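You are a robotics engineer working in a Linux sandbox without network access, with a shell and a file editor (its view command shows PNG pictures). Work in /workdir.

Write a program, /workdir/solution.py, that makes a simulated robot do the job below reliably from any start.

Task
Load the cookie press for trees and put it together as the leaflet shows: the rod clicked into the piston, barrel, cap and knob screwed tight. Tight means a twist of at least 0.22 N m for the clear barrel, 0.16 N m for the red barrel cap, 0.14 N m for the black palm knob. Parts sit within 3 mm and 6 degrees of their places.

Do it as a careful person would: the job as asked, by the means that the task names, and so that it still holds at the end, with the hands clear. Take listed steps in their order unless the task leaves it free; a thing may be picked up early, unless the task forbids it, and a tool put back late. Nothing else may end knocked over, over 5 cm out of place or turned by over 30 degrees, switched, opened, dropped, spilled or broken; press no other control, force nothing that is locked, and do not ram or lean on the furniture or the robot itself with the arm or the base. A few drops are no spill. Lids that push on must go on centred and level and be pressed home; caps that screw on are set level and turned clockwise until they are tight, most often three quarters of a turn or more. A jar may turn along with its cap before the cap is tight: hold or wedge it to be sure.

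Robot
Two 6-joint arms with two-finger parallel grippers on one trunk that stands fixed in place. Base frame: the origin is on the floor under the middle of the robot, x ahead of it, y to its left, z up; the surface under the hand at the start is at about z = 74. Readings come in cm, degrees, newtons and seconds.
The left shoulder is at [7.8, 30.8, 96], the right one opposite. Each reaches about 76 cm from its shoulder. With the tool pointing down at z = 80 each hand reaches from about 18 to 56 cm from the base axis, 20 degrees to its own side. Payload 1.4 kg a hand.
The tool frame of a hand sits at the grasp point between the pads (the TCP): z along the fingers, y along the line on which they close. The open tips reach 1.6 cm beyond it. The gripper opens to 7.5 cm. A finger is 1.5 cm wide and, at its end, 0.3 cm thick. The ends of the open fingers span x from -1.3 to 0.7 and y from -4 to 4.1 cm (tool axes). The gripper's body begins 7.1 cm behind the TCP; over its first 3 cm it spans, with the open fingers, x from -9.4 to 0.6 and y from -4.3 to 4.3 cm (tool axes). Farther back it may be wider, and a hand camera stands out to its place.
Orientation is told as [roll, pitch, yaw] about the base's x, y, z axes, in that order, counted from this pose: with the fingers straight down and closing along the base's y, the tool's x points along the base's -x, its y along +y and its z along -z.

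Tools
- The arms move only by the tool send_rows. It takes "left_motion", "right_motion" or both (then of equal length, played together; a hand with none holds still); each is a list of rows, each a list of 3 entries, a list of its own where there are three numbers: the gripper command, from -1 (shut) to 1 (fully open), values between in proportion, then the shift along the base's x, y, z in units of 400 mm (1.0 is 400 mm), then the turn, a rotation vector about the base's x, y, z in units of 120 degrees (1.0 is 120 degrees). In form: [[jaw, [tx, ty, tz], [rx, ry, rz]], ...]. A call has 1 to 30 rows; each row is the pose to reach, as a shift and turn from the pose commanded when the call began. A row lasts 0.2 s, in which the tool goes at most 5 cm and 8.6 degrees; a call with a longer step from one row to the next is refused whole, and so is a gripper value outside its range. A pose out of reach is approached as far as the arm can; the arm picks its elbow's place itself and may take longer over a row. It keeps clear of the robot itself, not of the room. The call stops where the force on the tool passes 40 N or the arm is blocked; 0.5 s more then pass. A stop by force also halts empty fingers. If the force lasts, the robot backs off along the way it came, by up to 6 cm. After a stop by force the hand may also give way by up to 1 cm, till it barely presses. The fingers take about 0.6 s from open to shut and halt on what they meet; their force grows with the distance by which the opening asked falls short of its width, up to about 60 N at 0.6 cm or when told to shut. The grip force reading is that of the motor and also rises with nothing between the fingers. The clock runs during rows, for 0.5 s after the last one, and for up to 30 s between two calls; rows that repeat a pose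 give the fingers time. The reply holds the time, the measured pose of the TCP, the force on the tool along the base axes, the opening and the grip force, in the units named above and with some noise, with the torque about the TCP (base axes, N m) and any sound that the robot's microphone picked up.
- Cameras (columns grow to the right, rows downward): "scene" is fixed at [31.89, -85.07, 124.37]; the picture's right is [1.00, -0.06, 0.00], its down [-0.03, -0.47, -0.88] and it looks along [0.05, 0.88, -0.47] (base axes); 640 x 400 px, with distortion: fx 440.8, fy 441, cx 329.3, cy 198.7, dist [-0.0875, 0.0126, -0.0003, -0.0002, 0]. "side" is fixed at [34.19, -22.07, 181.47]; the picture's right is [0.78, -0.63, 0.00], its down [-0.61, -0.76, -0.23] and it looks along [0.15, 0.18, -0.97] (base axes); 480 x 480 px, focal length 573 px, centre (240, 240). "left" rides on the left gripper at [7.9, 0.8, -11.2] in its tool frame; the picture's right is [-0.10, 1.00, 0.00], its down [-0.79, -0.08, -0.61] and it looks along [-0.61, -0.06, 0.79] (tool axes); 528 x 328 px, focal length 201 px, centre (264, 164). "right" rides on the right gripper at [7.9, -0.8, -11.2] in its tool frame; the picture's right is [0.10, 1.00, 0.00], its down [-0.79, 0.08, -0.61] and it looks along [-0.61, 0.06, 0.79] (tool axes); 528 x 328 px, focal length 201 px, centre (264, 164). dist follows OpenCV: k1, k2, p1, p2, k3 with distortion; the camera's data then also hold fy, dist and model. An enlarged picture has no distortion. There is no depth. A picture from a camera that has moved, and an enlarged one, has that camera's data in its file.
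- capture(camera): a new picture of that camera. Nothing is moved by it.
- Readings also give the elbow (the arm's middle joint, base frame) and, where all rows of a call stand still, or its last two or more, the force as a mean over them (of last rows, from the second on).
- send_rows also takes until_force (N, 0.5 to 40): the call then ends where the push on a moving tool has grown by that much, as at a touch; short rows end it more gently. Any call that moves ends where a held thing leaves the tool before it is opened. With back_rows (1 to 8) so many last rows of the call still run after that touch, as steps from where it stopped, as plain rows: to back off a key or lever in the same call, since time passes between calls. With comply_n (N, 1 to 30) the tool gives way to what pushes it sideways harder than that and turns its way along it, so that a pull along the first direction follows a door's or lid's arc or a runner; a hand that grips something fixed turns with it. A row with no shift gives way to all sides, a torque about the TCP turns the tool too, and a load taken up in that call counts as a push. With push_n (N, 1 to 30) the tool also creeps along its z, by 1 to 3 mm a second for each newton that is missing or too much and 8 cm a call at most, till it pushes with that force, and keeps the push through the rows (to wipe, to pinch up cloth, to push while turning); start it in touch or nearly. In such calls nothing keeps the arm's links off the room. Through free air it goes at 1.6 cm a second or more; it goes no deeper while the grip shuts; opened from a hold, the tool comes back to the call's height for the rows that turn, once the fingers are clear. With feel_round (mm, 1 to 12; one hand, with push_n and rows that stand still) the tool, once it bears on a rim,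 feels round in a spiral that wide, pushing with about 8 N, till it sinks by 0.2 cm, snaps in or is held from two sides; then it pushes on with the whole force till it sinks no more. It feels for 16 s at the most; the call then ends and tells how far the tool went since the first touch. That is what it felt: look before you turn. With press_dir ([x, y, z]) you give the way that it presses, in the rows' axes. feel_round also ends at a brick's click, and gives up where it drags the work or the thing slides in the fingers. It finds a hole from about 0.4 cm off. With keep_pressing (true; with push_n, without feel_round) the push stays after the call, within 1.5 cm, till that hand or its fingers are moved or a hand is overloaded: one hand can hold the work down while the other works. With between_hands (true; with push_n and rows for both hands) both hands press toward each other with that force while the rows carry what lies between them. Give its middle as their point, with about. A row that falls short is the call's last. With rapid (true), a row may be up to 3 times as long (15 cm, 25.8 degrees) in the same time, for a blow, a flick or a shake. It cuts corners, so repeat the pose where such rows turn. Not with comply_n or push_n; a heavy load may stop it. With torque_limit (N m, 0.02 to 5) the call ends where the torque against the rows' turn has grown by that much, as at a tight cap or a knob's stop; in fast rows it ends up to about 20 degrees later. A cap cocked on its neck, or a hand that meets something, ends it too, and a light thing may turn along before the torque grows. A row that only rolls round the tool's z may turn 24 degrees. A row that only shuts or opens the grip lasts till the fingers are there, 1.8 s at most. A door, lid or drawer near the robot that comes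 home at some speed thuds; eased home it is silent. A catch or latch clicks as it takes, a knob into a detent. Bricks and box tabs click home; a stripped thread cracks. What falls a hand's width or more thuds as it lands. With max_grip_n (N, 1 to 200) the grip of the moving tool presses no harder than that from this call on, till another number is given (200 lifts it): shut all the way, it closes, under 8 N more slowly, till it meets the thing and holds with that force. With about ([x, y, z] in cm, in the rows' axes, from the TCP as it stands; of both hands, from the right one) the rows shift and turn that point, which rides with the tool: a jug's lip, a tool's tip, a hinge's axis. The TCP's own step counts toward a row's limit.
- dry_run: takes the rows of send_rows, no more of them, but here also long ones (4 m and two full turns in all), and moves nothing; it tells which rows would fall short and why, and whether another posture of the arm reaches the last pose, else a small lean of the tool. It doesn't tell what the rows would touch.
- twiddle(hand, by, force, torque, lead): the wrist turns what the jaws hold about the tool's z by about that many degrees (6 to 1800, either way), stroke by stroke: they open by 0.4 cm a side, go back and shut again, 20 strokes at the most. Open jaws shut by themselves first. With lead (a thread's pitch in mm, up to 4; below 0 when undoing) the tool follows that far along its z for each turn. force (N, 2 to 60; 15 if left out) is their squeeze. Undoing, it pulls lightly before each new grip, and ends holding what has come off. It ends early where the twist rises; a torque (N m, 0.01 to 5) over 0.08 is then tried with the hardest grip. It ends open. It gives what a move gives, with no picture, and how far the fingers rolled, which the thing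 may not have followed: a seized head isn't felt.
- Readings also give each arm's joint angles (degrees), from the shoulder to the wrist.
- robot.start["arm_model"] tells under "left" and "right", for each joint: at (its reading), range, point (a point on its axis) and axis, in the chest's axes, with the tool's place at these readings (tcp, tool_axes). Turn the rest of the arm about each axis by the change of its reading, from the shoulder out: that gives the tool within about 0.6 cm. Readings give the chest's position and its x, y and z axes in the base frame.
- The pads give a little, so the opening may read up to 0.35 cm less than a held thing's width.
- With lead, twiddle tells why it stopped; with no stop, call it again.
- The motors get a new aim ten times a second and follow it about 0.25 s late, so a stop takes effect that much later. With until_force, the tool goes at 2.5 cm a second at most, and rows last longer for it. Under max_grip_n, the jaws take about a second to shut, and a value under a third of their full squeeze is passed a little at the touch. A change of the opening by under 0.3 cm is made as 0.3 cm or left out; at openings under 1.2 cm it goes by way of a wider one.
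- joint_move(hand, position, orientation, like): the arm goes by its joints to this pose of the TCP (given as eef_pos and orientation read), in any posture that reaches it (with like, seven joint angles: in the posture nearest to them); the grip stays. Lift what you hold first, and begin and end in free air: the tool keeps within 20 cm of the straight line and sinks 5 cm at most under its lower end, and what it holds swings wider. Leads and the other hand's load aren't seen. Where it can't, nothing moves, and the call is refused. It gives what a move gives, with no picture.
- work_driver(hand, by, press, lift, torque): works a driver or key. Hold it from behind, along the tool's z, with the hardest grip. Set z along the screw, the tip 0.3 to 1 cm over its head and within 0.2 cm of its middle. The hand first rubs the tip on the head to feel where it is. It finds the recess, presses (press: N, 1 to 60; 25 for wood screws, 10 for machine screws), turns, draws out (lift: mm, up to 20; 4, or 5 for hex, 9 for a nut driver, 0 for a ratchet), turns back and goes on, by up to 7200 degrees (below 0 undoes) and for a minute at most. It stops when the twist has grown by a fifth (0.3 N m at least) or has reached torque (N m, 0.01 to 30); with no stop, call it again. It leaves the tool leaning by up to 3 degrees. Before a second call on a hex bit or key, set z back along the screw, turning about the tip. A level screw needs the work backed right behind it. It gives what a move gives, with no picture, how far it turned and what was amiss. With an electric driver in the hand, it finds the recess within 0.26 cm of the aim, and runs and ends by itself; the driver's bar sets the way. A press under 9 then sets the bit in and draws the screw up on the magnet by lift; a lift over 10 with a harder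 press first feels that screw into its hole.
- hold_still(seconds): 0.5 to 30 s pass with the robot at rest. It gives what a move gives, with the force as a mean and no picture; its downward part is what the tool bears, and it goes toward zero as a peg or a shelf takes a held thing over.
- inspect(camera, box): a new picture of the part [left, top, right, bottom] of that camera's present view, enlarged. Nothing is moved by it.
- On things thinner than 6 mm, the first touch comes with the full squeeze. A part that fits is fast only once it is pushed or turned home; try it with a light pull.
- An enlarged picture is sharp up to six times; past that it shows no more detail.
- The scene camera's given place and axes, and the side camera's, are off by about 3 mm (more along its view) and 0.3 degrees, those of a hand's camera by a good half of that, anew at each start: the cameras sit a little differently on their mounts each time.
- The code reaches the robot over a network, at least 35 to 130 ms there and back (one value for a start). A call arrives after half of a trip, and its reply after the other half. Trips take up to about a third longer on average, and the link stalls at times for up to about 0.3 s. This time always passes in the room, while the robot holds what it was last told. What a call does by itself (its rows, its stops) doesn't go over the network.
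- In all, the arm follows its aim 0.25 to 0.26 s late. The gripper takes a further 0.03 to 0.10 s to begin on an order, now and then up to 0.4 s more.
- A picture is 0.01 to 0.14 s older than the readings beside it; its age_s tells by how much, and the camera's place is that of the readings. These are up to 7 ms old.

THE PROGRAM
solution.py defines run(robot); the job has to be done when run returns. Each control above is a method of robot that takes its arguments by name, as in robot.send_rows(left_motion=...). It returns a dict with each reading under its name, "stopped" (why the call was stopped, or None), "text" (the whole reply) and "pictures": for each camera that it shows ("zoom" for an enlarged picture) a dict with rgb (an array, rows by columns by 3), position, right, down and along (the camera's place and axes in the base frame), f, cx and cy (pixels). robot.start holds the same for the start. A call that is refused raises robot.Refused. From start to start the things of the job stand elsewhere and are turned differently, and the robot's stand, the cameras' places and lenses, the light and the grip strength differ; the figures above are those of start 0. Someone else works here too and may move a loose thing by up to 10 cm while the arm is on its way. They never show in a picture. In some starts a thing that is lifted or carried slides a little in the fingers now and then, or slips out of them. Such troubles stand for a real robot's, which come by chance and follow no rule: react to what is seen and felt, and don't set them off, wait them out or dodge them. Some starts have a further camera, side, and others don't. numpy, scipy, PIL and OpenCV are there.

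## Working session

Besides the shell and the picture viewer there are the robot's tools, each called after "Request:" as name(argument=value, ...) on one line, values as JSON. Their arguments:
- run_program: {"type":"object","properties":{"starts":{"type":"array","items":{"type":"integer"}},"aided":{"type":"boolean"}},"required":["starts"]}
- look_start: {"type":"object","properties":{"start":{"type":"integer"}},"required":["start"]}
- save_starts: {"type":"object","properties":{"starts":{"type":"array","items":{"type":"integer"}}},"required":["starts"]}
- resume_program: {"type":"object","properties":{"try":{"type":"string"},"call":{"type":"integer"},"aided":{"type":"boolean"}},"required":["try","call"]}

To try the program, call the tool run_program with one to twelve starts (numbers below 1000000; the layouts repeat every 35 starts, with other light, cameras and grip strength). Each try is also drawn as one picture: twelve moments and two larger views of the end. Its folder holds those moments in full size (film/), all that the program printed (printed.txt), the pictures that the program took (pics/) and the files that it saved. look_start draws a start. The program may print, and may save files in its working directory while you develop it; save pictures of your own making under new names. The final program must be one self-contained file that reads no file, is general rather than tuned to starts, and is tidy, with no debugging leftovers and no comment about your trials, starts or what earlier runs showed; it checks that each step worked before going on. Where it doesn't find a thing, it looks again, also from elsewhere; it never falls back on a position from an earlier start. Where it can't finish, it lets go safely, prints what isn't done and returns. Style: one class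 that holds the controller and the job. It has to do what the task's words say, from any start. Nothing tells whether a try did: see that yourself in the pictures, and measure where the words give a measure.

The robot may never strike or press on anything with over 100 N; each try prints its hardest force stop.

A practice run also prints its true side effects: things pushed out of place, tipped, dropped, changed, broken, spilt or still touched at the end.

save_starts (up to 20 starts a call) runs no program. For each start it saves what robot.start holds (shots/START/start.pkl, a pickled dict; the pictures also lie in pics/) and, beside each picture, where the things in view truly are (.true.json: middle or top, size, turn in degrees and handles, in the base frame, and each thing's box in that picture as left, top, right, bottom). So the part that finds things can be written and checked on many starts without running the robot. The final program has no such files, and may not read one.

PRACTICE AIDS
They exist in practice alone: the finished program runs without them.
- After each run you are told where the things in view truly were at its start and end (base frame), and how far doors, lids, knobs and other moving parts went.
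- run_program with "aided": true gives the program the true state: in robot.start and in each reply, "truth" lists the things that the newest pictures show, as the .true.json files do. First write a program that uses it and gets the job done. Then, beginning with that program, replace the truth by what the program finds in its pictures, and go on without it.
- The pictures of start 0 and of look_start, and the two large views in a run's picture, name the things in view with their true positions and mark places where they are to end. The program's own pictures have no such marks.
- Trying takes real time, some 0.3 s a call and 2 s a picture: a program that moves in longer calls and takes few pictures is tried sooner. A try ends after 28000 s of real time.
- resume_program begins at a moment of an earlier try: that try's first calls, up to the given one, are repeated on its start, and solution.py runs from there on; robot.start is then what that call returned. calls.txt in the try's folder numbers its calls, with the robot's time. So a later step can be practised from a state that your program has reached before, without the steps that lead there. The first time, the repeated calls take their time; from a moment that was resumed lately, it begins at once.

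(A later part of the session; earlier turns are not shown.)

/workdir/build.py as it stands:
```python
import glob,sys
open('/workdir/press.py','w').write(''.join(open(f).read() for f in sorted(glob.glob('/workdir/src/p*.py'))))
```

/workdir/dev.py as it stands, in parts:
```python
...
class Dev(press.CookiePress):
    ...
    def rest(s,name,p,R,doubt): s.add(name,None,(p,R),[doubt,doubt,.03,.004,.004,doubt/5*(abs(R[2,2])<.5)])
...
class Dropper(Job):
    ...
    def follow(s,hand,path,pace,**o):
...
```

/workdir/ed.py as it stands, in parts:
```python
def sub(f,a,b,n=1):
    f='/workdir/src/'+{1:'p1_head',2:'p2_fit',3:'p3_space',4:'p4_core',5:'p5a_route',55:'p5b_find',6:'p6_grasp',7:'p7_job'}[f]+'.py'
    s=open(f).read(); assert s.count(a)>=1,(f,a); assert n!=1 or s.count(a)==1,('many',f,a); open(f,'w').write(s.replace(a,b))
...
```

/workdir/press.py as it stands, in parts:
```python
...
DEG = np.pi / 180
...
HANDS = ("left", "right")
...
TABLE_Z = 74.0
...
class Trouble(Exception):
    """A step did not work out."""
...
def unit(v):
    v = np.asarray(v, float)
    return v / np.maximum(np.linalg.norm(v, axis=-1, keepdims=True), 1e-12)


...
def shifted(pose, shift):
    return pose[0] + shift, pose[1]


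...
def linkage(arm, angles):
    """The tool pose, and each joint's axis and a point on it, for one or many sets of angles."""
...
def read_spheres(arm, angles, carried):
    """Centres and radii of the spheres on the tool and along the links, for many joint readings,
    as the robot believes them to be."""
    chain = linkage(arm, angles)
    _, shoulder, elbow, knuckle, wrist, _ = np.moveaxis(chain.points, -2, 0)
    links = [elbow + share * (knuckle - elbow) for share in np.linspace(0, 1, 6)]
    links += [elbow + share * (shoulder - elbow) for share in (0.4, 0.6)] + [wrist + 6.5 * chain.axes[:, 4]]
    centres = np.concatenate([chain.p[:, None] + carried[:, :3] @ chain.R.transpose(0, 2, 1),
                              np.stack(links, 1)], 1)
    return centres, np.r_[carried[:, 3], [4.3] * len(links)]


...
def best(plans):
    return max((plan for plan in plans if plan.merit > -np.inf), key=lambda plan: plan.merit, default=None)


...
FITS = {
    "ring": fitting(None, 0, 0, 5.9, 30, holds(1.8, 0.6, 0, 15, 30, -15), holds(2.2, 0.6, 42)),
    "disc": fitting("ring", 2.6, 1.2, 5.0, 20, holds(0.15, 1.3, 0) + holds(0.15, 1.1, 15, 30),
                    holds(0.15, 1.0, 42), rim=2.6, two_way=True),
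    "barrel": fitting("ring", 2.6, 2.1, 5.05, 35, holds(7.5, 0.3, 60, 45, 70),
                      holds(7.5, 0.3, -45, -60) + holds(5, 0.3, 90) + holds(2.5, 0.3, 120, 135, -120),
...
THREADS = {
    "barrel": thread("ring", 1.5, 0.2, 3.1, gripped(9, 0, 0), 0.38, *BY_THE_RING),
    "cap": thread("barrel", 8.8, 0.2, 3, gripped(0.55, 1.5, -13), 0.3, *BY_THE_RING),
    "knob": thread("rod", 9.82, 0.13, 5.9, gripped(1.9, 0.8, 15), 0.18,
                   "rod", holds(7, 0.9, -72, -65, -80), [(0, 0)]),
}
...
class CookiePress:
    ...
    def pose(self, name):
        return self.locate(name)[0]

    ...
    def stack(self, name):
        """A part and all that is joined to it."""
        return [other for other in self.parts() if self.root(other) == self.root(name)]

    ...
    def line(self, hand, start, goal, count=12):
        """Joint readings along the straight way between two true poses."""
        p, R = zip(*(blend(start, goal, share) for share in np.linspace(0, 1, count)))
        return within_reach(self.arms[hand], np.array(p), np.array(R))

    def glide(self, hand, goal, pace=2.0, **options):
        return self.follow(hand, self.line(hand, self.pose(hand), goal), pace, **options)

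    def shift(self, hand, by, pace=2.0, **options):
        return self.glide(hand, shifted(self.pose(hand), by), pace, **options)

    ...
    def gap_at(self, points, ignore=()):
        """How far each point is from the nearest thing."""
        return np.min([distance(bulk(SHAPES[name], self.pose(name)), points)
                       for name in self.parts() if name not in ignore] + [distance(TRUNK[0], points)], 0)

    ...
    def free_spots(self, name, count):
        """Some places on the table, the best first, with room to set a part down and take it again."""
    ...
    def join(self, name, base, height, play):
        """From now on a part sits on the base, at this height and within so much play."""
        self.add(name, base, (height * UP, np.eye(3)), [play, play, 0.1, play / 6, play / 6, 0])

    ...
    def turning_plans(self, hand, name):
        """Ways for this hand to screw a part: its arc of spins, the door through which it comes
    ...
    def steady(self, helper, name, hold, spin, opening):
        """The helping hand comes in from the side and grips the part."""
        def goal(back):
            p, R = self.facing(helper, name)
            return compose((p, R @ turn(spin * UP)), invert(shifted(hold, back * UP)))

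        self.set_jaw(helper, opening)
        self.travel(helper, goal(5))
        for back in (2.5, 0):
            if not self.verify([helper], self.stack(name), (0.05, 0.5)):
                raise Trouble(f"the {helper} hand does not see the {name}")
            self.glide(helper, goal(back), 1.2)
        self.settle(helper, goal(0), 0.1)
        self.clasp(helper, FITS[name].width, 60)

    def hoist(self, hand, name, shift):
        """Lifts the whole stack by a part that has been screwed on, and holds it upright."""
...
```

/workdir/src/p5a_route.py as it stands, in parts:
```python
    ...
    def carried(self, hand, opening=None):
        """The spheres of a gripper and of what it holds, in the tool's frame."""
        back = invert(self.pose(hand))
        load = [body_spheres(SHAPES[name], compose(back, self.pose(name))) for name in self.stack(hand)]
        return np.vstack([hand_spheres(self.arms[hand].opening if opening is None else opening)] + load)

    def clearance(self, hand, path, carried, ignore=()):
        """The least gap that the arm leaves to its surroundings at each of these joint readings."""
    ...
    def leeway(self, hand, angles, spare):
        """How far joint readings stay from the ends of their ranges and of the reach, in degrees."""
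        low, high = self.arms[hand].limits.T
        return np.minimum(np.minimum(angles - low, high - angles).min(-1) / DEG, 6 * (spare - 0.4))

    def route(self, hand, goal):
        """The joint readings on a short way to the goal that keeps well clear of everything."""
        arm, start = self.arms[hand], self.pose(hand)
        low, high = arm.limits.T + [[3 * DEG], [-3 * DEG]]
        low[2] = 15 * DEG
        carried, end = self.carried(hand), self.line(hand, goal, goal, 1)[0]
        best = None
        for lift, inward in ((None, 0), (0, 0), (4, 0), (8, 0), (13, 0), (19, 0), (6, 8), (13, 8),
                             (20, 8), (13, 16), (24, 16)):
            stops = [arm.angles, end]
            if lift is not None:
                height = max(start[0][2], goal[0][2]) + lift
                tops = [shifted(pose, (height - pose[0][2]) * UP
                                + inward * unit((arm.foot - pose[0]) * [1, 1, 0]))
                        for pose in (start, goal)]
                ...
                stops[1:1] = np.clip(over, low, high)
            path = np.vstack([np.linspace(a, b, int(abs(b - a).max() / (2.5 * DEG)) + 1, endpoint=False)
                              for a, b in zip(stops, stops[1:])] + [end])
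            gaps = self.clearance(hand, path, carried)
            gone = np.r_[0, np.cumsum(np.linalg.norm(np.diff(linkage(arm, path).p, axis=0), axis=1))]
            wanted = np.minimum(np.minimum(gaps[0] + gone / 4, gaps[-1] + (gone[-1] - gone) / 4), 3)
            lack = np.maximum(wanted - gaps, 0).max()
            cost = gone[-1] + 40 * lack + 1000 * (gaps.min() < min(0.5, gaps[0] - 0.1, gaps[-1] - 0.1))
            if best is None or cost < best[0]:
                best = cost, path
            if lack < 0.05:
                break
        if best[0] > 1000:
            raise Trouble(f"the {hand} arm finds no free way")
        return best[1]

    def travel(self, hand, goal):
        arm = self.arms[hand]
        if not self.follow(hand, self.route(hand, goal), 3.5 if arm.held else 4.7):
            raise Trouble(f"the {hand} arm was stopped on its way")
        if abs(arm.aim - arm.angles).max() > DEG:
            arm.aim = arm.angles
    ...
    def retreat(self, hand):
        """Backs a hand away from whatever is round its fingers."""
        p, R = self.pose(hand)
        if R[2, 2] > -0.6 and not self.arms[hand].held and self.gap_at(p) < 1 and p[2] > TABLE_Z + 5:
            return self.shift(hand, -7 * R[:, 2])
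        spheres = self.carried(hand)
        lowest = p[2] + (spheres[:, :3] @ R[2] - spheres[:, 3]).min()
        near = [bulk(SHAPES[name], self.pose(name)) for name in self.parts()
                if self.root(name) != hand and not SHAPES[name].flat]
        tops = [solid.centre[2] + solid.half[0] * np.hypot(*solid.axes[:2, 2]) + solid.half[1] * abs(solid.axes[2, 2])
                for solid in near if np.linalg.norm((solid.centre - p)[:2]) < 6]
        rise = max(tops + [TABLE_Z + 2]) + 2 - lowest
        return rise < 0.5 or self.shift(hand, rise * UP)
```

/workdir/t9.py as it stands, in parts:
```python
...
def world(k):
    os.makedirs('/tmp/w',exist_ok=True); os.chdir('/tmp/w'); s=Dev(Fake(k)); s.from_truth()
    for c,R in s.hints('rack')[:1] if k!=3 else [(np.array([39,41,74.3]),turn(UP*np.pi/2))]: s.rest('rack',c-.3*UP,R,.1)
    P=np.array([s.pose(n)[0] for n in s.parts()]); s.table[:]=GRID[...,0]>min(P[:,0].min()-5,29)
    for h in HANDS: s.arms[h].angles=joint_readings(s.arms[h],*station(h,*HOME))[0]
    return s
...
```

```bash
cd /workdir; cat > aa3.py <<'EOF'
from aa import *
from scipy.optimize import least_squares
def pack(L):
    c=[linkage(a,A) for a,A in L]; return Record(p=np.array([x.p for x in c]),R=np.array([x.R for x in c]),J=np.array([x.points for x in c]),ax=np.array([x.axes for x in c]))
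hit=[s for s in S if s.hit is not None]
fr=[(s,k) for s in S for k in s.free[-1:]+s.free[-4:-3]+s.free[-7:-6]]
TH,HH=pack([(s.t,s.at) for s in hit]),pack([(s.h,s.A[s.hit]) for s in hit]); TF,HF=pack([(s.t,s.at) for s,k in fr]),pack([(s.h,s.A[k]) for s,k in fr])
names='r0 r1 ru ma mb mr ka kr wx wr px0 px1 py pr pz'.split()
v0=np.array([4.3,4.3,4.3,6.5,0,4.3,0,3.5,-4.4,3.3,-8.2,-.6,4,1.3,-8.3])
def sph(D,v):
    r0,r1,ru,ma,mb,mr,ka,kr,wx,wr,px0,px1,py,pr,pz=v
    _,sh,el,kn,w,_=np.moveaxis(D.J,1,0); sa=D.ax[:,4]; dr=unit(w-kn)
    hs=np.array([(wx,0,z,wr) for z in (-11.5,-14,-16.6,-19)]+[(x,y,pz,pr) for x in np.linspace(px0,px1,4) for y in np.linspace(-py,py,4)])
    c=D.p[:,None]+hs[:,:3]@D.R.transpose(0,2,1); T=np.linspace(0,1,10)
    L=[el+t*(kn-el) for t in T]+[el+t*(sh-el) for t in (.15,.3,.45,.6)]+[w+ma*sa*t+mb*dr for t in (1,.6)]+[kn+ka*sa]
    return np.concatenate([c,np.stack(L,1)],1),np.r_[hs[:,3],r0+(r1-r0)*T,[ru]*4,mr,mr,kr]
def gap(A,B,v,arg=False):
    (c1,r1),(c2,r2)=sph(A,v),sph(B,v); D=np.linalg.norm(c1[:,:,None]-c2[:,None],axis=3)-r1[:,None]-r2
    return (D.min((1,2)),[np.unravel_index(d.argmin(),d.shape) for d in D]) if arg else D.min((1,2))
def res(v): return np.r_[np.maximum(gap(TH,HH,v)+.05,0),np.minimum(gap(TF,HF,v)-.05,0),(v-v0)*.05]
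if __name__=='__main__':
    B=None
    for k in range(4):
        f=least_squares(res,v0+.8*np.random.default_rng(k).normal(size=len(v0))*(k>0),loss='cauchy',f_scale=.5,diff_step=None,max_nfev=30); print(round(f.cost,2),f.x)
        if B is None or f.cost<B.cost: B=f
    v=B.x; print(dict(zip(names,v.round(1).tolist()))); g,a=gap(TH,HH,v,True); gf,af=gap(TF,HF,v,True)
    print('hit',[(round(g[k],1),*map(int,a[k]),hit[k].name[0]) for k in np.argsort(-g)[:30]]); print('free',[(round(gf[k],1),*map(int,af[k])) for k in np.argsort(gf)[:20]])
    print(collections.Counter(tuple(map(int,x)) for x in a))
EOF
time python aa3.py 2>&1 | sed 's/np.float64//g'
```

```text
9.76 [ 8.68  3.79  4.31  9.1   3.81  1.91  0.    3.5  -4.4   3.3  -6.79  1.73  4.69  1.71 -4.51]
9.76 [ 8.81  3.89  4.3   9.08  3.77  1.81 -0.    3.5  -4.4   3.3  -6.74  1.79  4.65  1.65 -4.47]
9.05 [ 9.96  4.64  4.3   9.08  3.9   0.82 -0.91  6.57 -4.4   3.3  -6.39  2.46  4.02  1.11 -3.87]
9.9 [ 8.46  3.56  4.3   9.22  3.8   2.04  0.02  3.5  -2.64  7.65 -7.14 -2.46  5.47  1.28 -5.61]
{'r0': 10.0, 'r1': 4.6, 'ru': 4.3, 'ma': 9.1, 'mb': 3.9, 'mr': 0.8, 'ka': -0.9, 'kr': 6.6, 'wx': -4.4, 'wr': 3.3, 'px0': -6.4, 'px1': 2.5, 'py': 4.0, 'pr': 1.1, 'pz': -3.9}
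hit [((1.6), 36, 20, 'b'), ((1.6), 34, 23, 'b'), ((1.5), 34, 23, 'b'), ((1.3), 34, 23, 'b'), ((1.2), 34, 24, 'b'), ((1.1), 34, 23, 'b'), ((1.1), 34, 23, 'b'), ((1.0), 34, 23, 'b'), ((1.0), 34, 24, 'b'), ((0.9), 34, 23, 'b'), ((0.8), 34, 24, 'b'), ((0.7), 34, 23, 'c'), ((0.6), 34, 24, 'b'), ((0.5), 34, 24, 'b'), ((0.5), 34, 23, 'c'), ((0.5), 34, 23, 'b'), ((0.5), 34, 24, 'b'), ((0.4), 34, 24, 'b'), ((0.4), 34, 24, 'b'), ((0.4), 34, 24, 'c'), ((0.4), 34, 24, 'c'), ((0.4), 34, 24, 'b'), ((0.4), 34, 22, 'b'), ((0.3), 7, 27, 'b'), ((0.3), 34, 23, 'c'), ((0.3), 34, 24, 'b'), ((0.3), 34, 23, 'c'), ((0.2), 34, 22, 'c'), ((0.2), 34, 24, 'b'), ((0.2), 34, 23, 'c')]
free [((-1.8), 34, 22), ((-1.5), 34, 25), ((-1.1), 34, 23), ((-1.1), 34, 25), ((-1.0), 34, 25), ((-1.0), 34, 21), ((-1.0), 34, 25), ((-1.0), 34, 22), ((-0.9), 34, 22), ((-0.8), 34, 25), ((-0.7), 34, 25), ((-0.7), 34, 25), ((-0.7), 34, 24), ((-0.6), 34, 22), ((-0.6), 34, 22), ((-0.5), 34, 24), ((-0.5), 34, 22), ((-0.5), 34, 24), ((-0.4), 19, 26), ((-0.4), 34, 23)]
Counter({(34, 24): 49, (34, 23): 40, (34, 22): 30, (34, 25): 10, (7, 36): 4, (7, 27): 4, (36, 20): 3, (4, 27): 3, (4, 36): 2, (34, 21): 1, (19, 25): 1})
real	1m56.221s
user	1m43.426s
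sys	0m12.700s
```

```bash
cd /workdir; cat > aa4.py <<'EOF'
from aa3 import *
g,a=gap(TH,HH,np.array([8.68,3.79,4.31,9.1,3.81,1.91,0,3.5,-4.4,3.3,-6.79,1.73,4.69,1.71,-4.51]),True); sel=np.array([x[0]==34 for x in a])
names='ma mb mc r0 r1 n0 n1 l0 l1 ma2 mb2 dr'.split(); v0=np.array([7,0,0,8.6,8.6,0,0,0,0,4,0,0.])
def gp(T,H,v):
    ma,mb,mc,r0,r1,n0,n1,l0,l1,ma2,mb2,dr=v
    w,kn=T.J[:,4],T.J[:,3]; sa,d,hg=T.ax[:,4],unit(w-kn),T.ax[:,1]
    m=np.stack([w+ma*sa+mb*d+mc*hg,w+ma2*sa+mb2*d+mc*hg],1)
    el,k2,h2=H.J[:,2],H.J[:,3],H.ax[:,1]; n=np.cross(unit(k2-el),h2); t=np.linspace(0,1,25)[:,None]
    F=(el+n0*n+l0*h2)[:,None]*(1-t)+(k2+n1*n+l1*h2)[:,None]*t
    return (np.linalg.norm(m[:,:,None]-F[:,None],axis=3)-(r0+(r1-r0)*t[:,0])-np.array([0,dr])[:,None]).min((1,2))
def res(v): return np.r_[np.maximum(gp(TH,HH,v)[sel]+.05,0),np.minimum(gp(TF,HF,v)-.05,0),(v-v0)*.02]
for k in range(6):
    f=least_squares(res,v0+1.5*np.random.default_rng(k).normal(size=len(v0))*(k>0),loss='cauchy',f_scale=.5,max_nfev=60); v=f.x
    print(round(f.cost,2),dict(zip(names,v.round(1).tolist())),np.sort(gp(TH,HH,v)[sel])[-4:],np.sort(gp(TF,HF,v))[:4])
EOF
time python aa4.py 2>&1 | sed 's/np.float64//g'
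```

```text
2.93 {'ma': 9.5, 'mb': 0.5, 'mc': 0.3, 'r0': 10.0, 'r1': 4.2, 'n0': 6.9, 'n1': -10.5, 'l0': 0.1, 'l1': 0.6, 'ma2': 4.0, 'mb2': 0.0, 'dr': 0.0} [0.46 0.47 0.47 0.57] [-0.84 -0.62 -0.62 -0.61]
2.94 {'ma': 9.6, 'mb': 0.7, 'mc': 0.3, 'r0': 9.9, 'r1': 4.6, 'n0': 7.3, 'n1': -12.1, 'l0': 0.0, 'l1': 0.9, 'ma2': 4.0, 'mb2': -0.0, 'dr': 0.0} [0.47 0.48 0.49 0.58] [-0.86 -0.61 -0.61 -0.59]
2.93 {'ma': 9.5, 'mb': 0.5, 'mc': 0.3, 'r0': 10.0, 'r1': 4.2, 'n0': 6.9, 'n1': -10.6, 'l0': 0.1, 'l1': 0.6, 'ma2': 4.0, 'mb2': 0.0, 'dr': 0.0} [0.46 0.47 0.47 0.57] [-0.84 -0.62 -0.62 -0.61]
2.87 {'ma': 6.9, 'mb': 0.6, 'mc': 0.4, 'r0': 10.4, 'r1': 4.4, 'n0': 7.0, 'n1': -10.7, 'l0': 0.2, 'l1': 0.6, 'ma2': 9.7, 'mb2': 0.4, 'dr': -0.6} [0.47 0.48 0.53 0.57] [-0.88 -0.66 -0.62 -0.61]
2.87 {'ma': 6.1, 'mb': 0.2, 'mc': 0.4, 'r0': 10.4, 'r1': 4.3, 'n0': 7.0, 'n1': -10.5, 'l0': 0.2, 'l1': 0.5, 'ma2': 9.7, 'mb2': 0.4, 'dr': -0.5} [0.46 0.48 0.54 0.56] [-0.88 -0.67 -0.63 -0.61]
2.93 {'ma': 9.5, 'mb': 0.5, 'mc': 0.3, 'r0': 10.0, 'r1': 4.2, 'n0': 6.9, 'n1': -10.6, 'l0': 0.1, 'l1': 0.6, 'ma2': 4.0, 'mb2': 0.0, 'dr': 0.0} [0.46 0.47 0.47 0.57] [-0.84 -0.62 -0.61 -0.61]
real	0m11.835s
user	0m11.773s
sys	0m0.040s
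```

```bash
cd /workdir; cat > aa5.py <<'EOF'
from aa3 import *
g,a=gap(TH,HH,np.array([8.68,3.79,4.31,9.1,3.81,1.91,0,3.5,-4.4,3.3,-6.79,1.73,4.69,1.71,-4.51]),True); sel=np.array([x[0]==34 for x in a])
def gp(T,H,off,ma,mb,pw):
    w,kn=T.J[:,4],T.J[:,3]; sa,d=T.ax[:,4],unit(w-kn); m=w+ma*sa+mb*d
    el,k2,h2=H.J[:,2],H.J[:,3],H.ax[:,1]; n=np.cross(unit(k2-el),h2); t=np.linspace(0,1,6)[:,None]
    F=el[:,None]*(1-t)+k2[:,None]*t; F=np.concatenate([F,F+off*n[:,None]*(1-t)**pw],1)
    return np.linalg.norm(m[:,None]-F,axis=2).min(1)-8.6
R=[]
for off,ma,mb,pw in product((0,2,4,6,8),(5,6.5,8,9.5),(-2,0,2,4),(1,2)):
    h=gp(TH,HH,off,ma,mb,pw)[sel]; f=gp(TF,HF,off,ma,mb,pw); R.append((np.percentile(h,99)-np.percentile(f,2),off,ma,mb,pw,h.max(),np.percentile(f,2)))
for r in sorted(R)[:10]+[r for r in R if r[1:5]==(0,6.5,0,1)]: print(np.array(r))
n=np.cross(unit(HH.J[:,3]-HH.J[:,2]),HH.ax[:,1]); print(n.mean(0), TH.ax[:,4].mean(0))
print([(round(x,1)) for x in np.sort(np.array([s.g[s.hit] for s in hit])[~sel])])
EOF
time python aa5.py 2>&1 | sed 's/np.float64//g'
```

```text
[ 1.13  6.    9.5  -2.    2.    0.81 -0.45]
[ 1.24  4.    8.   -2.    2.    2.53  1.09]
[ 1.4   4.    9.5  -2.    1.    1.18 -0.38]
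[ 1.42  4.    8.   -2.    1.    2.19  0.61]
[ 1.42  6.    9.5   0.    2.    0.7  -0.75]
[ 1.45  8.    9.5  -2.    2.    0.67 -1.06]
[ 1.49  6.    8.   -2.    2.    1.91  0.41]
[ 1.49  4.    6.5  -2.    2.    3.6   1.98]
[1.54 4.   8.   0.   2.   2.28 0.59]
[ 1.54  2.    6.5  -2.    2.    4.26  2.46]
[1.8  0.   6.5  0.   1.   4.61 2.37]
[ 0.77 -0.    0.53] [ 0.49  0.04 -0.01]
[(-2.1), (-1.9), (-1.9), (-1.7), (-1.6), (-1.4), (-1.3), (-1.3), (-0.7), (-0.5), (0.1), (0.4), (0.6), (1.0), (1.1)]
real	0m1.873s
user	0m1.773s
sys	0m0.072s
```

```bash
cd /workdir; for k in 12 22 33; do echo == $k; n=$(grep -n "INJECT knob" runs/044_start$k/log.txt | cut -d: -f1); sed -n "$n,\$p" runs/044_start$k/log.txt | grep -i "INJECT\| knob \|^#.*inj" | cut -c1-200 | head -9; done; for k in 24 34; do echo == $k; n=$(grep -n "INJECT rod" runs/044_start$k/log.txt | cut -d: -f1); sed -n "$n,\$p" runs/044_start$k/log.txt | grep -i "INJECT\| rod \|^#.*inj" | cut -c1-200 | head -7; done; cat mont.py
```

```text
== 12
INJECT knob
#633 t831 send l n12 j-1.00 d[ 1.91  9.77 18.67]  p [30.12, -11.22, 93.35] F [0.0, 0.9, -1.0] T [0.02, 0.0, 0.01] w 0.0 g 38.9 injected 
FORGET knob lose
TROUBLE the knob slipped out of the left hand | mind_load:1106 < play:1075 < play:114 < follow:1120 < follow:144 < travel:1229 < bring:1539 < insert:1737 < set_on_thread:2013 < screw_on:2054
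TROUBLE the knob is nowhere to be seen | find:1393 < in_place:1759 < screw_on:2051
TROUBLE the knob is nowhere to be seen | find:1393 < in_place:1759 < screw_on:2051
TROUBLE the knob is nowhere to be seen | find:1393 < in_place:1759 < screw_on:2051
TROUBLE the knob is nowhere to be seen | find:1393 < in_place:1759 < screw_on:2051
TROUBLE the knob is nowhere to be seen | find:1393 < in_place:1759 < screw_on:2051
== 22
INJECT knob
#767 t982 send r n16 j-1.00 d[-12.25  18.59  18.88]  p [38.24, -22.66, 99.55] F [-0.1, 0.0, 0.4] T [-0.02, -0.02, 0.0] w 0.0 g 10.3 injected {'heard': 'thud'}
FORGET knob lose
TROUBLE the knob slipped out of the right hand | mind_load:1106 < play:1075 < play:114 < follow:1120 < follow:144 < travel:1229 < bring:1539 < insert:1737 < set_on_thread:2013 < screw_on:2054
  @806 right knob sup 0.98 sur 7 m1.0 sh1.0 d[-0.24  0.42  2.33] r[ 8.04 -7.53 -0.42] knob c[ 33.58 -27.78  77.73] tilt 11.0 true [34.0, -27.5, 75.4] tilt 180 yaw 55.0 0.05s
  @807 scene knob sup 0.23 sur 5 m0.3 sh1.0 REJECT d[0.05 0.05 0.38] r[ 1.81 -0.86  0.93] knob c[ 33.59 -27.78  77.74] tilt 11.0 true [34.0, -27.5, 75.4] tilt 180 yaw 55.0 0.07s
  @808 scene knob sup 0.13 sur 1 m0.3 sh1.0 REJECT d[-0.02 -0.05  0.1 ] r[-0.91  0.55  0.  ] knob c[ 33.59 -27.78  77.74] tilt 11.0 true [34.0, -27.5, 75.4] tilt 180 yaw 55.0 0.07s
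  @809 scene knob sup 0.19 sur 9 m0.6 sh1.0 REJECT d[-0.81 -0.86 -0.42] r[-1.1  -0.93 -0.15] knob c[ 33.59 -27.78  77.74] tilt 11.0 true [34.0, -27.5, 75.4] tilt 180 yaw 55.0 0.08s
FORGET knob lose
== 33
INJECT knob
#642 t822 send r n17 j-1.00 d[-25.26   2.25  19.  ]  p [55.82, -9.3, 95.81] F [-1.0, -0.1, -0.9] T [0.01, -0.03, -0.02] w 0.0 g 21.9 injected 
FORGET knob lose
TROUBLE the knob slipped out of the right hand | mind_load:1106 < play:1075 < play:114 < follow:1120 < follow:144 < travel:1229 < bring:1539 < insert:1737 < set_on_thread:2013 < screw_on:2054
TROUBLE the knob is nowhere to be seen | find:1393 < in_place:1759 < screw_on:2051
  @730 right knob sup 0.64 sur 2 m0.8 sh1.0 d[-0.24  0.02 -0.22] r[ 3.62 16.06 -2.12] knob c[58.16 -9.08 75.18] tilt 16.5 true [57.5, -8.8, 75.8] tilt 58 yaw 81.0 0.07s
  @731 scene knob sup 0.48 sur 3 m0.8 sh1.0 REJECT d[-0.41 -0.28  0.38] r[-0.2   0.19 -0.46] knob c[58.13 -9.08 75.18] tilt 16.4 true [57.5, -8.8, 75.8] tilt 58 yaw 81.0 0.07s
  @732 scene knob sup 0.28 sur 3 m0.6 sh1.0 REJECT d[-0.41 -0.28  0.38] r[-0.26  0.12 -0.35] knob c[58.14 -9.08 75.17] tilt 16.4 true [57.5, -8.8, 75.8] tilt 58 yaw 81.0 0.09s
  @733 scene knob sup 0.28 sur 2 m0.7 sh1.0 REJECT d[-0.45  0.19 -0.01] r[0.12 1.02 0.09] knob c[58.14 -9.08 75.17] tilt 16.4 true [57.5, -8.8, 75.8] tilt 58 yaw 81.0 0.09s
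== 24
INJECT rod
#356 t439 send r n11 j-1.00 d[-10.94   9.55   9.04]  p [44.39, -16.21, 100.45] F [1.9, 0.6, 0.3] T [0.04, -0.01, 0.0] w 0.0 g 44.3 injected 
FORGET rod lose
TROUBLE the rod slipped out of the right hand | mind_load:1106 < play:1075 < play:114 < follow:1120 < follow:144 < travel:1229 < bring:1539 < insert:1737 < click_rod:1811
  @367 right rod sup 0.62 sur 6 m1.0 sh0.4 d[ 1.67  1.41 -0.06] r[-7.98 10.45 -2.38] rod c[64.81  9.32 73.66] tilt 99.2 true [45.8, -16.8, 77.6] tilt 90 yaw -43.0 0.09s
TROUBLE no hand can take the rod | roll_closer:1622 < fetch:1653 < fetch:119 < insert:1736 < click_rod:1811
TROUBLE no hand can take the rod | roll_closer:1622 < fetch:1653 < fetch:119 < insert:1736 < click_rod:1811
== 34
INJECT rod
#389 t455 send r n16 j-1.00 d[-21.37  20.26   9.61]  p [49.68, -21.49, 101.1] F [-0.1, -0.5, -0.3] T [-0.03, -0.02, 0.0] w 0.0 g 39.9 injected 
FORGET rod lose
TROUBLE the rod slipped out of the right hand | mind_load:1106 < play:1075 < play:114 < follow:1120 < follow:144 < travel:1229 < bring:1539 < insert:1737 < click_rod:1811
  @395 scene rod sup 1.00 sur 0 m1.0 sh0.3 d[-0.08  0.14  0.  ] r[-0.    0.   -1.94] rod c[34.07 48.05 74.6 ] tilt 90.0 true [48.7, -7.0, 74.6] tilt 90 yaw 92.0 0.06s
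TROUBLE no hand can take the rod | roll_closer:1622 < fetch:1653 < fetch:119 < insert:1736 < click_rod:1811
  @398 scene rod sup 0.99 sur 0 m1.0 sh0.3 d[0.06 0.14 0.  ] r[ 0.   -0.    0.04] rod c[34.14 48.18 74.6 ] tilt 90.0 true [48.7, -7.0, 74.6] tilt 90 yaw 92.0 0.02s
import sys
from PIL import Image, ImageDraw
def mont(files,out,cols=2,scale=1.0,label=True):
    ims=[Image.open(f).convert('RGB') for f in files]
    ims=[i.resize((int(i.width*scale),int(i.height*scale)),Image.LANCZOS) for i in ims]
    w=max(i.width for i in ims);h=max(i.height for i in ims)
    rows=(len(ims)+cols-1)//cols
    M=Image.new('RGB',(w*cols,h*rows))
    for k,i in enumerate(ims):
        if label: ImageDraw.Draw(i).text((3,3),'/'.join(files[k].split('/')[-3::2]),fill=(255,255,0))
        M.paste(i,((k%cols)*w,(k//cols)*h))
    M.save(out)
if __name__=='__main__':
    mont(sys.argv[4:],sys.argv[1],int(sys.argv[2]),float(sys.argv[3]))
```

```bash
cd /workdir; ls runs/044_start12/pics | sed -n '1,3p'; ls runs/044_start12/pics | wc -l; ls runs/044_start12/film runs/044_start24/film runs/044_start34/film| tr '\n' ' '; python mont.py v/m.png 2 1 runs/044_start12/film/11_*.png runs/044_start24/film/11_*.png runs/044_start34/film/11_*.png runs/044_start33/film/11_*.png runs/044_start24/ov/367_rod.png runs/044_start34/ov/395_rod.png
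```

```text
000_left.json
000_left.png
000_right.json
1074
runs/044_start12/film: 00_0s.png 01_71s.png 02_169s.png 03_255s.png 04_483s.png 05_684s.png 06_836s.png 07_1026s.png 08_1212s.png 09_1306s.png 10_1402s.png 11_1495s.png  runs/044_start24/film: 00_0s.png 01_36s.png 02_60s.png 03_89s.png 04_127s.png 05_155s.png 06_218s.png 07_281s.png 08_375s.png 09_471s.png 10_485s.png 11_507s.png  runs/044_start34/film: 00_0s.png 01_32s.png 02_60s.png 03_89s.png 04_126s.png 05_176s.png 06_219s.png 07_315s.png 08_408s.png 09_478s.png 10_491s.png 11_512s.png 
```

View /workdir/v/m.png

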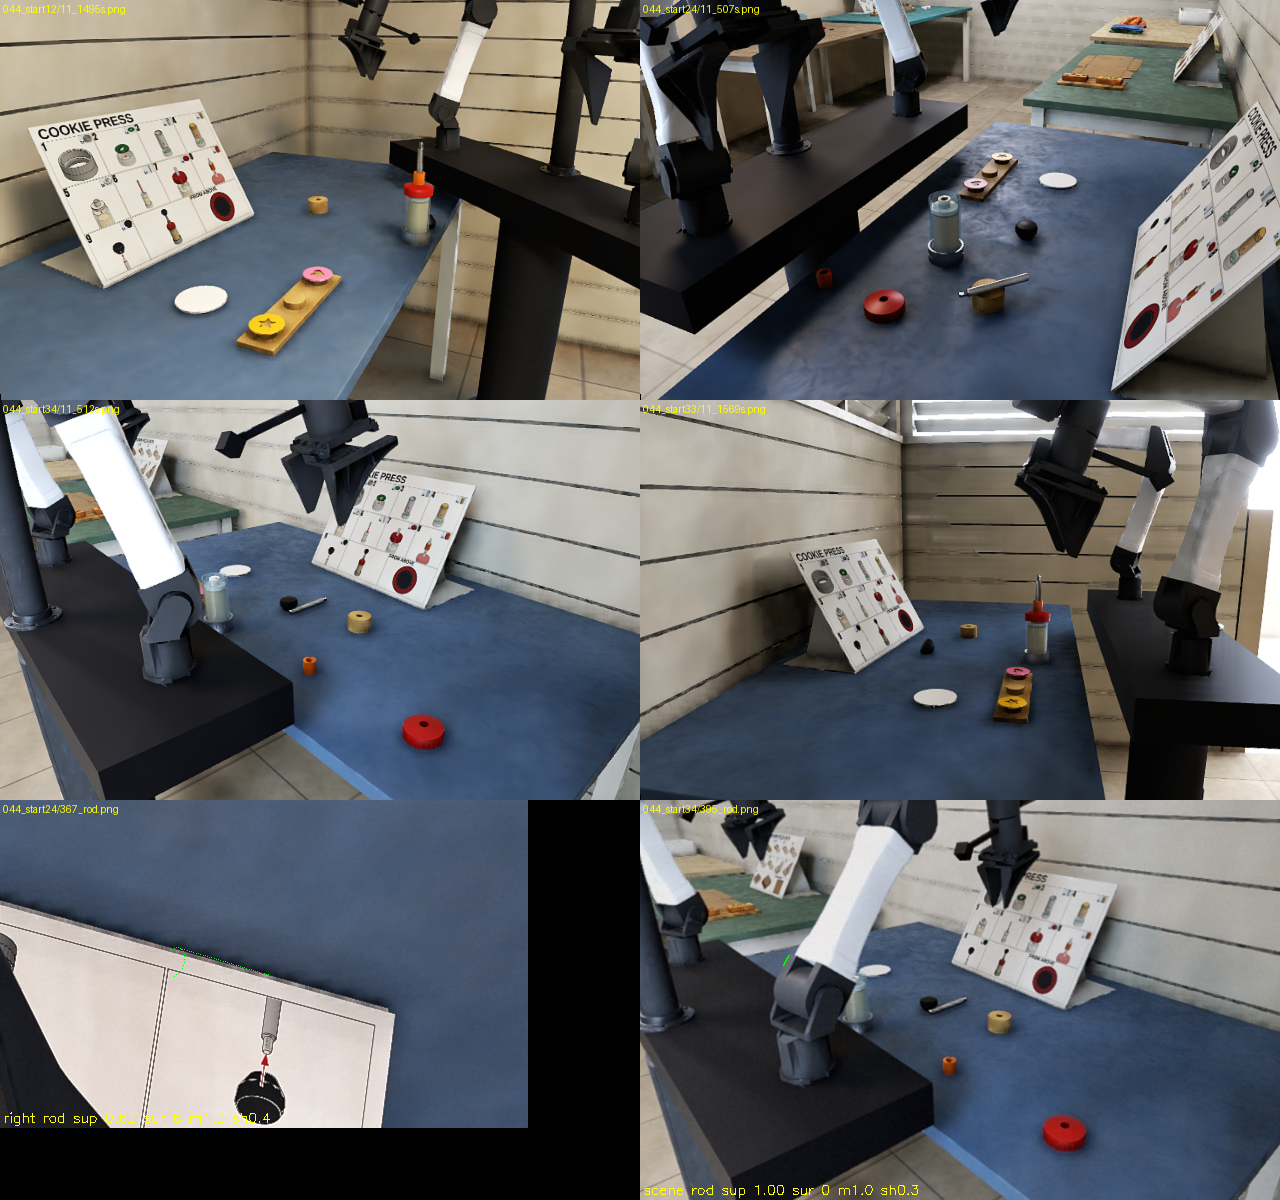

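```bash
cd /workdir; python - <<'EOF'
import glob,re
for f in sorted(glob.glob('runs/*/log.txt')):
    L=open(f).read().split('\n')
    for i,l in enumerate(L):
        if l.startswith('TROUBLE') and 'slipped' in l and not any('INJECT' in x for x in L[max(0,i-6):i]):
            st=re.findall(r'< (\w+):',l); last=[x for x in L[max(0,i-5):i] if x.startswith('#')]
            print(f[5:-8],l.split('|')[0][8:],[s for s in st if s not in('play','follow')][:5],last[0][:110] if last else '')
EOF
ls -d runs/0[2-4]*_start* | wc -l
```

```text
025_start4 the dough slipped out of the left hand  ['glide', 'shift', 'lift', 'take', 'take'] #354 t468 send l n5 j0.63 d[-0.    0.12 -1.56]  p [50.03, 41.4, 81.78] F [-0.2, 0.2, 0.3] T [-0.01, 0.01, 0.03
030_start16 the barrel slipped out of the left hand  ['travel', 'bring', 'insert', 'set_on_thread', 'screw_on'] #207 t230 send l n5 j-1.00 d[ 0.09 -0.03  5.11]  p [33.48, 1.98, 86.83] F [0.7, -0.2, -2.7] T [-0.03, -0.04, -
030_start2 the barrel slipped out of the right hand  ['travel', 'bring', 'insert', 'set_on_thread', 'screw_on'] #151 t176 send r n4 j-1.00 d[ 0.02 -0.05  5.  ]  p [36.19, -8.99, 81.04] F [-0.6, -1.5, -0.5] T [0.0, -0.06, 0
032_start16 the ring slipped out of the left hand  ['glide', 'shift', 'lift', 'take', 'take'] #38 t44 send l n4 j1.00 d[-0.21  0.02 -1.28]  p [50.89, 14.41, 76.63] F [-1.4, 0.8, 1.1] T [0.0, 0.02, 0.02] w
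044_start28 the ring slipped out of the right hand  ['glide', 'shift', 'lift', 'take', 'take'] #36 t44 send r n4 j1.00 d[-0.18  0.04 -1.27]  p [29.75, -7.45, 76.43] F [0.7, 0.6, 0.9] T [-0.02, -0.02, 0.0] 
93
```

```bash
cd /workdir; cat t9.py; cat ed.py; nproc; cp -r src src_044
```

```text
from dev import *
import json,glob
class Fake:
    Refused=RuntimeError
    def __init__(s,k):
        s.start=pickle.load(open('/workdir/shots/%d/start.pkl'%k,'rb')); T={}
        for f in glob.glob('/workdir/shots/%d/pics/*.true.json'%k):
            j=json.load(open(f))
            for t in (j if isinstance(j,list) else j['things']): T[t['name']]=t
        s.start['truth']=list(T.values())
def world(k):
    os.makedirs('/tmp/w',exist_ok=True); os.chdir('/tmp/w'); s=Dev(Fake(k)); s.from_truth()
    for c,R in s.hints('rack')[:1] if k!=3 else [(np.array([39,41,74.3]),turn(UP*np.pi/2))]: s.rest('rack',c-.3*UP,R,.1)
    P=np.array([s.pose(n)[0] for n in s.parts()]); s.table[:]=GRID[...,0]>min(P[:,0].min()-5,29)
    for h in HANDS: s.arms[h].angles=joint_readings(s.arms[h],*station(h,*HOME))[0]
    return s
if __name__=='__main__':
  for k in eval(sys.argv[1]):
    s=world(k); out=[]; t=time.time()
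    site=s.free_spots('ring',1)[0]
    def how(name,goal):
        if name not in s.parts(): return name+'?'
        fit=FITS[name]; plan=s.choose(name,s.pose(name),fit.good,[goal])
        if plan: return '' if plan.merit>3.5 else '%s:%s%.1f'%(name,plan.hand[0],plan.merit)
        spots=[(q,3,[]) for q in s.layovers(name) if s.onward(name,q,goal)>-np.inf]
        plan=s.choose(name,s.pose(name),fit.spare,spots[:6])
        return '%s:VIA%s'%(name,plan.hand[0]) if plan else name.upper()+':NONE%s'%s.pose(name)[0][:2].round()
    out.append(how('ring',((site,np.eye(3)),3,[]))); s.rest('ring',site,np.eye(3),.1)
    for name in ('disc','barrel','dough','piston','rod','cap','collar','knob'):
        fit=FITS[name]; depth=fit.seat if fit.rim is None else max(fit.seat,fit.rim-SHAPES[name].height+1)
        out.append(how(name,((s.on_axis(fit.guide,depth),np.eye(3)),fit.entry+2.5-depth,[p for p in s.stack('ring') if p!='rod'])))
        s.join(name,*((THREADS[name].base,THREADS[name].seat) if name in THREADS else (fit.guide,fit.seat)),.05)
        if name in THREADS:
            p=best(p for h in HANDS for p in s.turning_plans(h,name)); out.append('%s%.0f/%.0f^%d'%(p.hand[0],np.ptp(p.arc)/DEG,np.ptp(p.last)/DEG,p.hoist[2])+("<%.0f"%np.hypot(*p.hoist[:2]) if p.hoist[0] else "")+('(%.1f)'%p.merit) if p else name+':NOTURN')
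    print(k,'%.0fs'%(time.time()-t),site[:2],*[o for o in out if o],flush=True)
def sub(f,a,b,n=1):
    f='/workdir/src/'+{1:'p1_head',2:'p2_fit',3:'p3_space',4:'p4_core',5:'p5a_route',55:'p5b_find',6:'p6_grasp',7:'p7_job'}[f]+'.py'
    s=open(f).read(); assert s.count(a)>=1,(f,a); assert n!=1 or s.count(a)==1,('many',f,a); open(f,'w').write(s.replace(a,b))
def method(f,name,new):
    import re
    f='/workdir/src/'+{1:'p1_head',2:'p2_fit',3:'p3_space',4:'p4_core',5:'p5a_route',55:'p5b_find',6:'p6_grasp',7:'p7_job'}[f]+'.py'
    s=open(f).read(); m=re.search(r'^( *)def %s\(.*\n(?:(?:\1 .*)?\n)*'%name,s,re.M); assert m,name
    body=m[0]; tail=body[len(body.rstrip('\n')):]
    open(f,'w').write(s[:m.start()]+(new.strip('\n')+tail if new else '')+s[m.end():])
2
```

```bash
cd /workdir; cat > t17.py <<'EOF'
from t9 import *
for k in eval(sys.argv[1]):
    s=world(k); out=[]; site=s.free_spots('ring',1)[0]; s.rest('ring',site,np.eye(3),.1)
    for name in ('disc','barrel','dough','piston','rod','cap','collar','knob'):
        fit=FITS[name]; s.join(name,*((THREADS[name].base,THREADS[name].seat) if name in THREADS else (fit.guide,fit.seat)),.05)
        if name in THREADS:
            p=best(p for h in HANDS for p in s.turning_plans(h,name)); out.append('%s%.0f/%.0f^%d'%(p.hand[0],np.ptp(p.arc)/DEG,np.ptp(p.last)/DEG,p.hoist[2])+("<%.0f"%np.hypot(*p.hoist[:2]) if p.hoist[0] else "")+'h%.0f(%.1f)'%(p.steadying[1]/DEG,p.merit) if p else name+':NOTURN')
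    print(k,site[:2],*out,flush=True)
EOF
time python t17.py "[12,22,24,27,28,30,33,5]" > v/a.txt
python - <<'EOF'
from ed import *
sub(3,'''    links = [elbow + share * (knuckle - elbow) for share in np.linspace(0, 1, 6)]
    links += [elbow + share * (shoulder - elbow) for share in (0.4, 0.6)] + [wrist + 6.5 * chain.axes[:, 4]]
''','''    bow, motor = np.cross(unit(knuckle - elbow), chain.axes[:, 1]), chain.axes[:, 4]
    links = [elbow + share * (knuckle - elbow) for share in np.linspace(0, 1, 6)]
    links += [link + offset * bow for link, offset in zip(links, (6, 3.8, 2.2))]
    links += [elbow + share * (shoulder - elbow) for share in (0.4, 0.6)]
    links += [wrist + 6.5 * motor, wrist + 9.5 * motor + 2 * unit(knuckle - wrist)]
''')
EOF
python build.py; time python t17.py "[12,22,24,27,28,30,33,5]" > v/b.txt; paste -d'\n' v/a.txt v/b.txt
```

```text
12 [29.  1.] r240/52^7h120(12.0) r240/52^7h120(12.0) l68/68^0h-120(7.9)
12 [29.  1.] r240/52^7h120(12.0) r240/52^7h120(12.0) l68/68^0h-120(7.9)
22 [29. -3.] r240/45^9h112(11.8) r240/45^9h112(11.8) r68/68^0h120(7.9)
22 [29. -3.] r240/45^9h112(11.8) r240/45^9h112(11.8) r68/68^0h120(7.9)
24 [35. -7.] r240/60^12h112(12.2) r240/52^9h112(12.0) r75/75^0h112(8.2)
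24 [35. -7.] r240/60^12h112(12.2) r240/52^9h112(12.0) r75/75^0h112(8.2)
27 [29.  4.] r240/52^7h120(12.1) l240/45^9h-112(11.8) l68/68^0h-120(7.8)
27 [29.  4.] r240/52^7h120(12.1) l240/45^9h-112(11.8) l68/68^0h-120(7.8)
28 [31. -3.] l240/60^7h-120(12.3) r240/45^7h112(11.9) r68/68^0h120(7.7)
28 [31. -3.] l240/60^7h-120(12.3) r240/45^7h112(11.9) r68/68^0h120(7.7)
30 [32. -5.] l240/52^9h-112(11.9) r240/52^7h112(12.1) r68/68^0h112(7.9)
30 [32. -5.] l240/60^9h-120(11.8) r240/52^7h112(12.1) r68/68^0h112(7.9)
33 [33. -5.] r240/52^12h112(11.9) r240/52^9h112(11.4) r68/68^0h112(7.9)
33 [33. -5.] r240/52^12h112(11.9) r240/52^9h112(11.4) r68/68^0h112(7.9)
5 [29. -8.] l240/45^9h-112(11.9) r255/52^7h112(12.5) r60/60^0h112(7.5)
5 [29. -8.] l240/45^9h-112(11.9) r255/52^7h112(12.5) r60/60^0h112(7.5)
real	0m23.570s
user	0m23.450s
sys	0m0.055s

real	0m24.283s
user	0m24.201s
sys	0m0.048s
```

```bash
cd /workdir; python - <<'EOF'
from ed import *
sub(5,"self.gap_at(p) < 1 and p[2]","self.gap_at(p) < 3.5 and p[2]")
sub(5,'''        if best[0] > 1000:
            raise Trouble(f"the {hand} arm finds no free way")
        return best[1]

    def travel(self, hand, goal):
        arm = self.arms[hand]
        if not self.follow(hand, self.route(hand, goal), 3.5 if arm.held else 4.7):
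            raise Trouble(f"the {hand} arm was stopped on its way")
''','''        return best[1] if best[0] < 1000 else None

    def get_clear(self, hand):
        """Takes a hand that is hemmed in a little way towards where it has the most room."""
        start, ways = self.pose(hand), []
        for direction in filter(any, product((-1, 0, 1), repeat=3)):
            path = self.line(hand, start, shifted(start, 6 * unit(direction)), 7)
            gaps = self.clearance(hand, path, self.carried(hand))
            if gaps.min() > gaps[0] - 0.1 and self.leeway(hand, path[-1], 9) > 0:
                ways.append(Record(merit=gaps.sum(), path=path))
        if ways:
            self.follow(hand, best(ways).path, 1.5)

    def travel(self, hand, goal):
        arm, path = self.arms[hand], self.route(hand, goal)
        if path is None or not self.follow(hand, path, 3.5 if arm.held else 4.7):
            self.get_clear(hand)
            raise Trouble(f"the {hand} arm finds no free way")
''')
sub(7,'''            self.glide(helper, goal(back), 1.2)
''','''            if not self.glide(helper, goal(back), 1.2):
                raise Trouble(f"the {helper} hand does not get to the {name}")
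''')
EOF
sed -i 's/^        best = None$/        chosen = None/; s/if best is None or cost < best\[0\]:/if chosen is None or cost < chosen[0]:/; s/^                best = cost, path/                chosen = cost, path/; s/return best\[1\] if best\[0\] < 1000/return chosen[1] if chosen[0] < 1000/' src/p5a_route.py; python build.py; grep -n "route(" src/*.py dev.py; grep -n "def leeway" -A4 src/p5a_route.py
```

```text
src/p5a_route.py:28:    def route(self, hand, goal):
src/p5a_route.py:71:        arm, path = self.arms[hand], self.route(hand, goal)
23:    def leeway(self, hand, angles, spare):
24-        """How far joint readings stay from the ends of their ranges and of the reach, in degrees."""
25-        low, high = self.arms[hand].limits.T
26-        return np.minimum(np.minimum(angles - low, high - angles).min(-1) / DEG, 6 * (spare - 0.4))
27-
```

```bash
cd /workdir; python - <<'EOF'
from ed import *
sub(5,'''        if R[2, 2] > -0.6 and not self.arms[hand].held and self.gap_at(p) < 3.5 and p[2] > TABLE_Z + 5:
            return self.shift(hand, -7 * R[:, 2])
''','''        if R[2, 2] > -0.6 and not self.arms[hand].held and self.gap_at(p) < 3 and p[2] > TABLE_Z + 5:
            return self.shift(hand, -min(7 - self.gap_at(p), 7) * R[:, 2])
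''')
sub(5,"if gaps.min() > gaps[0] - 0.1 and self","if gaps[0] < min(gaps.min() + 0.1, 1.5) and self")
EOF
python build.py; cd runs/044_start12; n=$(grep -n "INJECT knob" log.txt | cut -d: -f1); sed -n "$n,\$p" log.txt | grep "^#" | cut -c1-100 | head -16; awk '$1>633 && $1<720 && $4=="capture"{printf "%s ",$1}' calls.txt; ls pics | grep png | sed -n '330,400p' | tr '\n' ' '
```

```text
#633 t831 send l n12 j-1.00 d[ 1.91  9.77 18.67]  p [30.12, -11.22, 93.35] F [0.0, 0.9, -1.0] T [0.0
#634 t832 hold r  {'seconds': 1} p [26.58, -38.41, 106.53] F [0.7, 0.9, -0.6] T [0.01, -0.01, -0.01]
#635 t834 send l n2 j-0.33 d[0. 0. 0.]  p [30.12, -11.22, 93.35] F [0.9, 1.6, -0.4] T [0.01, 0.02, 0
#636 t835 send r n2 j0.45 d[0. 0. 0.]  p [26.57, -38.41, 106.54] F [0.9, -0.1, 0.0] T [0.01, 0.01, 0
#641 t841 send l n14 j-0.33 d[-3.87 48.69 12.23]  p [26.28, 37.49, 105.27] F [0.5, -0.9, 1.6] T [0.0
#645 t845 send l n6 j-0.33 d[  0.59 -11.54  -5.34]  p [26.91, 25.97, 100.17] F [0.7, 0.3, 0.2] T [-0
#649 t849 send l n6 j-0.33 d[ 9.29 -1.99  5.26]  p [36.08, 23.94, 105.07] F [1.0, -0.7, 0.2] T [0.02
#651 t852 send l n5 j-0.33 d[  0.14 -13.69  -1.31]  p [36.3, 10.34, 104.08] F [-3.6, 2.2, -3.6] T [-
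#654 t856 send l n8 j-0.33 d[ 5.74 25.47 -4.42]  p [41.93, 35.89, 99.81] F [0.7, -0.3, 0.1] T [0.02,
#656 t860 send l n14 j-0.33 d[-10.03 -13.56  -1.9 ]  p [32.12, 22.16, 97.58] F [3.0, -1.8, 1.0] T [0
#659 t864 send l n14 j-0.33 d[-5.91 15.3   7.97]  p [26.26, 37.44, 105.57] F [0.5, -1.8, -1.7] T [0.
#660 t866 send r n6 j0.45 d[ 0.62 12.18 -6.65]  p [27.06, -26.11, 99.89] F [1.8, -0.2, 1.4] T [0.03,
#663 t870 send r n6 j0.45 d[9.17 2.   6.19]  p [36.1, -24.25, 105.71] F [0.1, -0.1, -1.1] T [0.01, 0
#665 t873 send r n5 j0.45 d[-0.02 14.08 -1.68]  p [36.0, -9.99, 104.3] F [-4.3, -3.9, -3.8] T [0.01,
#667 t876 send r n8 j0.45 d[  6.26 -26.28  -4.45]  p [42.41, -36.21, 99.97] F [-3.8, 0.6, -2.3] T [-
#669 t880 send r n14 j0.45 d[-10.5   13.79  -2.07]  p [31.94, -22.37, 97.79] F [0.5, -0.1, 0.5] T [0
637 638 639 642 646 650 652 655 657 661 664 666 668 670 672 675 677 679 681 683 688 690 692 694 696 702 704 705 708 712 716 718 638_zoom.png 639_zoom.png 641_zoom.png 642_zoom.png 645_zoom.png 646_zoom.png 660_zoom.png 661_zoom.png 662_zoom.png 663_scene.png 667_left.png 668_zoom.png 669_zoom.png 671_zoom.png 679_zoom.png 684_left.png 685_right.png 686_scene.png 687_zoom.png 689_scene.png 690_zoom.png 691_zoom.png 693_left.png 694_zoom.png 695_zoom.png 697_left.png 699_left.png 700_zoom.png 702_left.png 704_left.png 705_zoom.png 708_right.png 709_zoom.png 711_right.png 713_right.png 715_right.png 717_right.png 719_scene.png 720_zoom.png 722_left.png 724_left.png 726_left.png 728_left.png 730_left.png 731_zoom.png 732_zoom.png 735_right.png 737_right.png 739_right.png 741_right.png 743_right.png 744_zoom.png 745_zoom.png 749_left.png 750_zoom.png 751_right.png 752_scene.png 753_zoom.png 754_zoom.png 755_scene.png 756_zoom.png 757_zoom.png 759_left.png 760_zoom.png 761_zoom.png 763_left.png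 765_left.png 767_left.png 769_left.png 770_zoom.png 771_zoom.png 
```

```bash
cd /workdir; P=runs/044_start12/pics; python mont.py v/m.png 3 .9 $P/684_left.png $P/693_left.png $P/699_left.png $P/704_left.png $P/708_right.png $P/711_right.png $P/713_right.png $P/717_right.png $P/715_right.png
```

```text
(no output)
```

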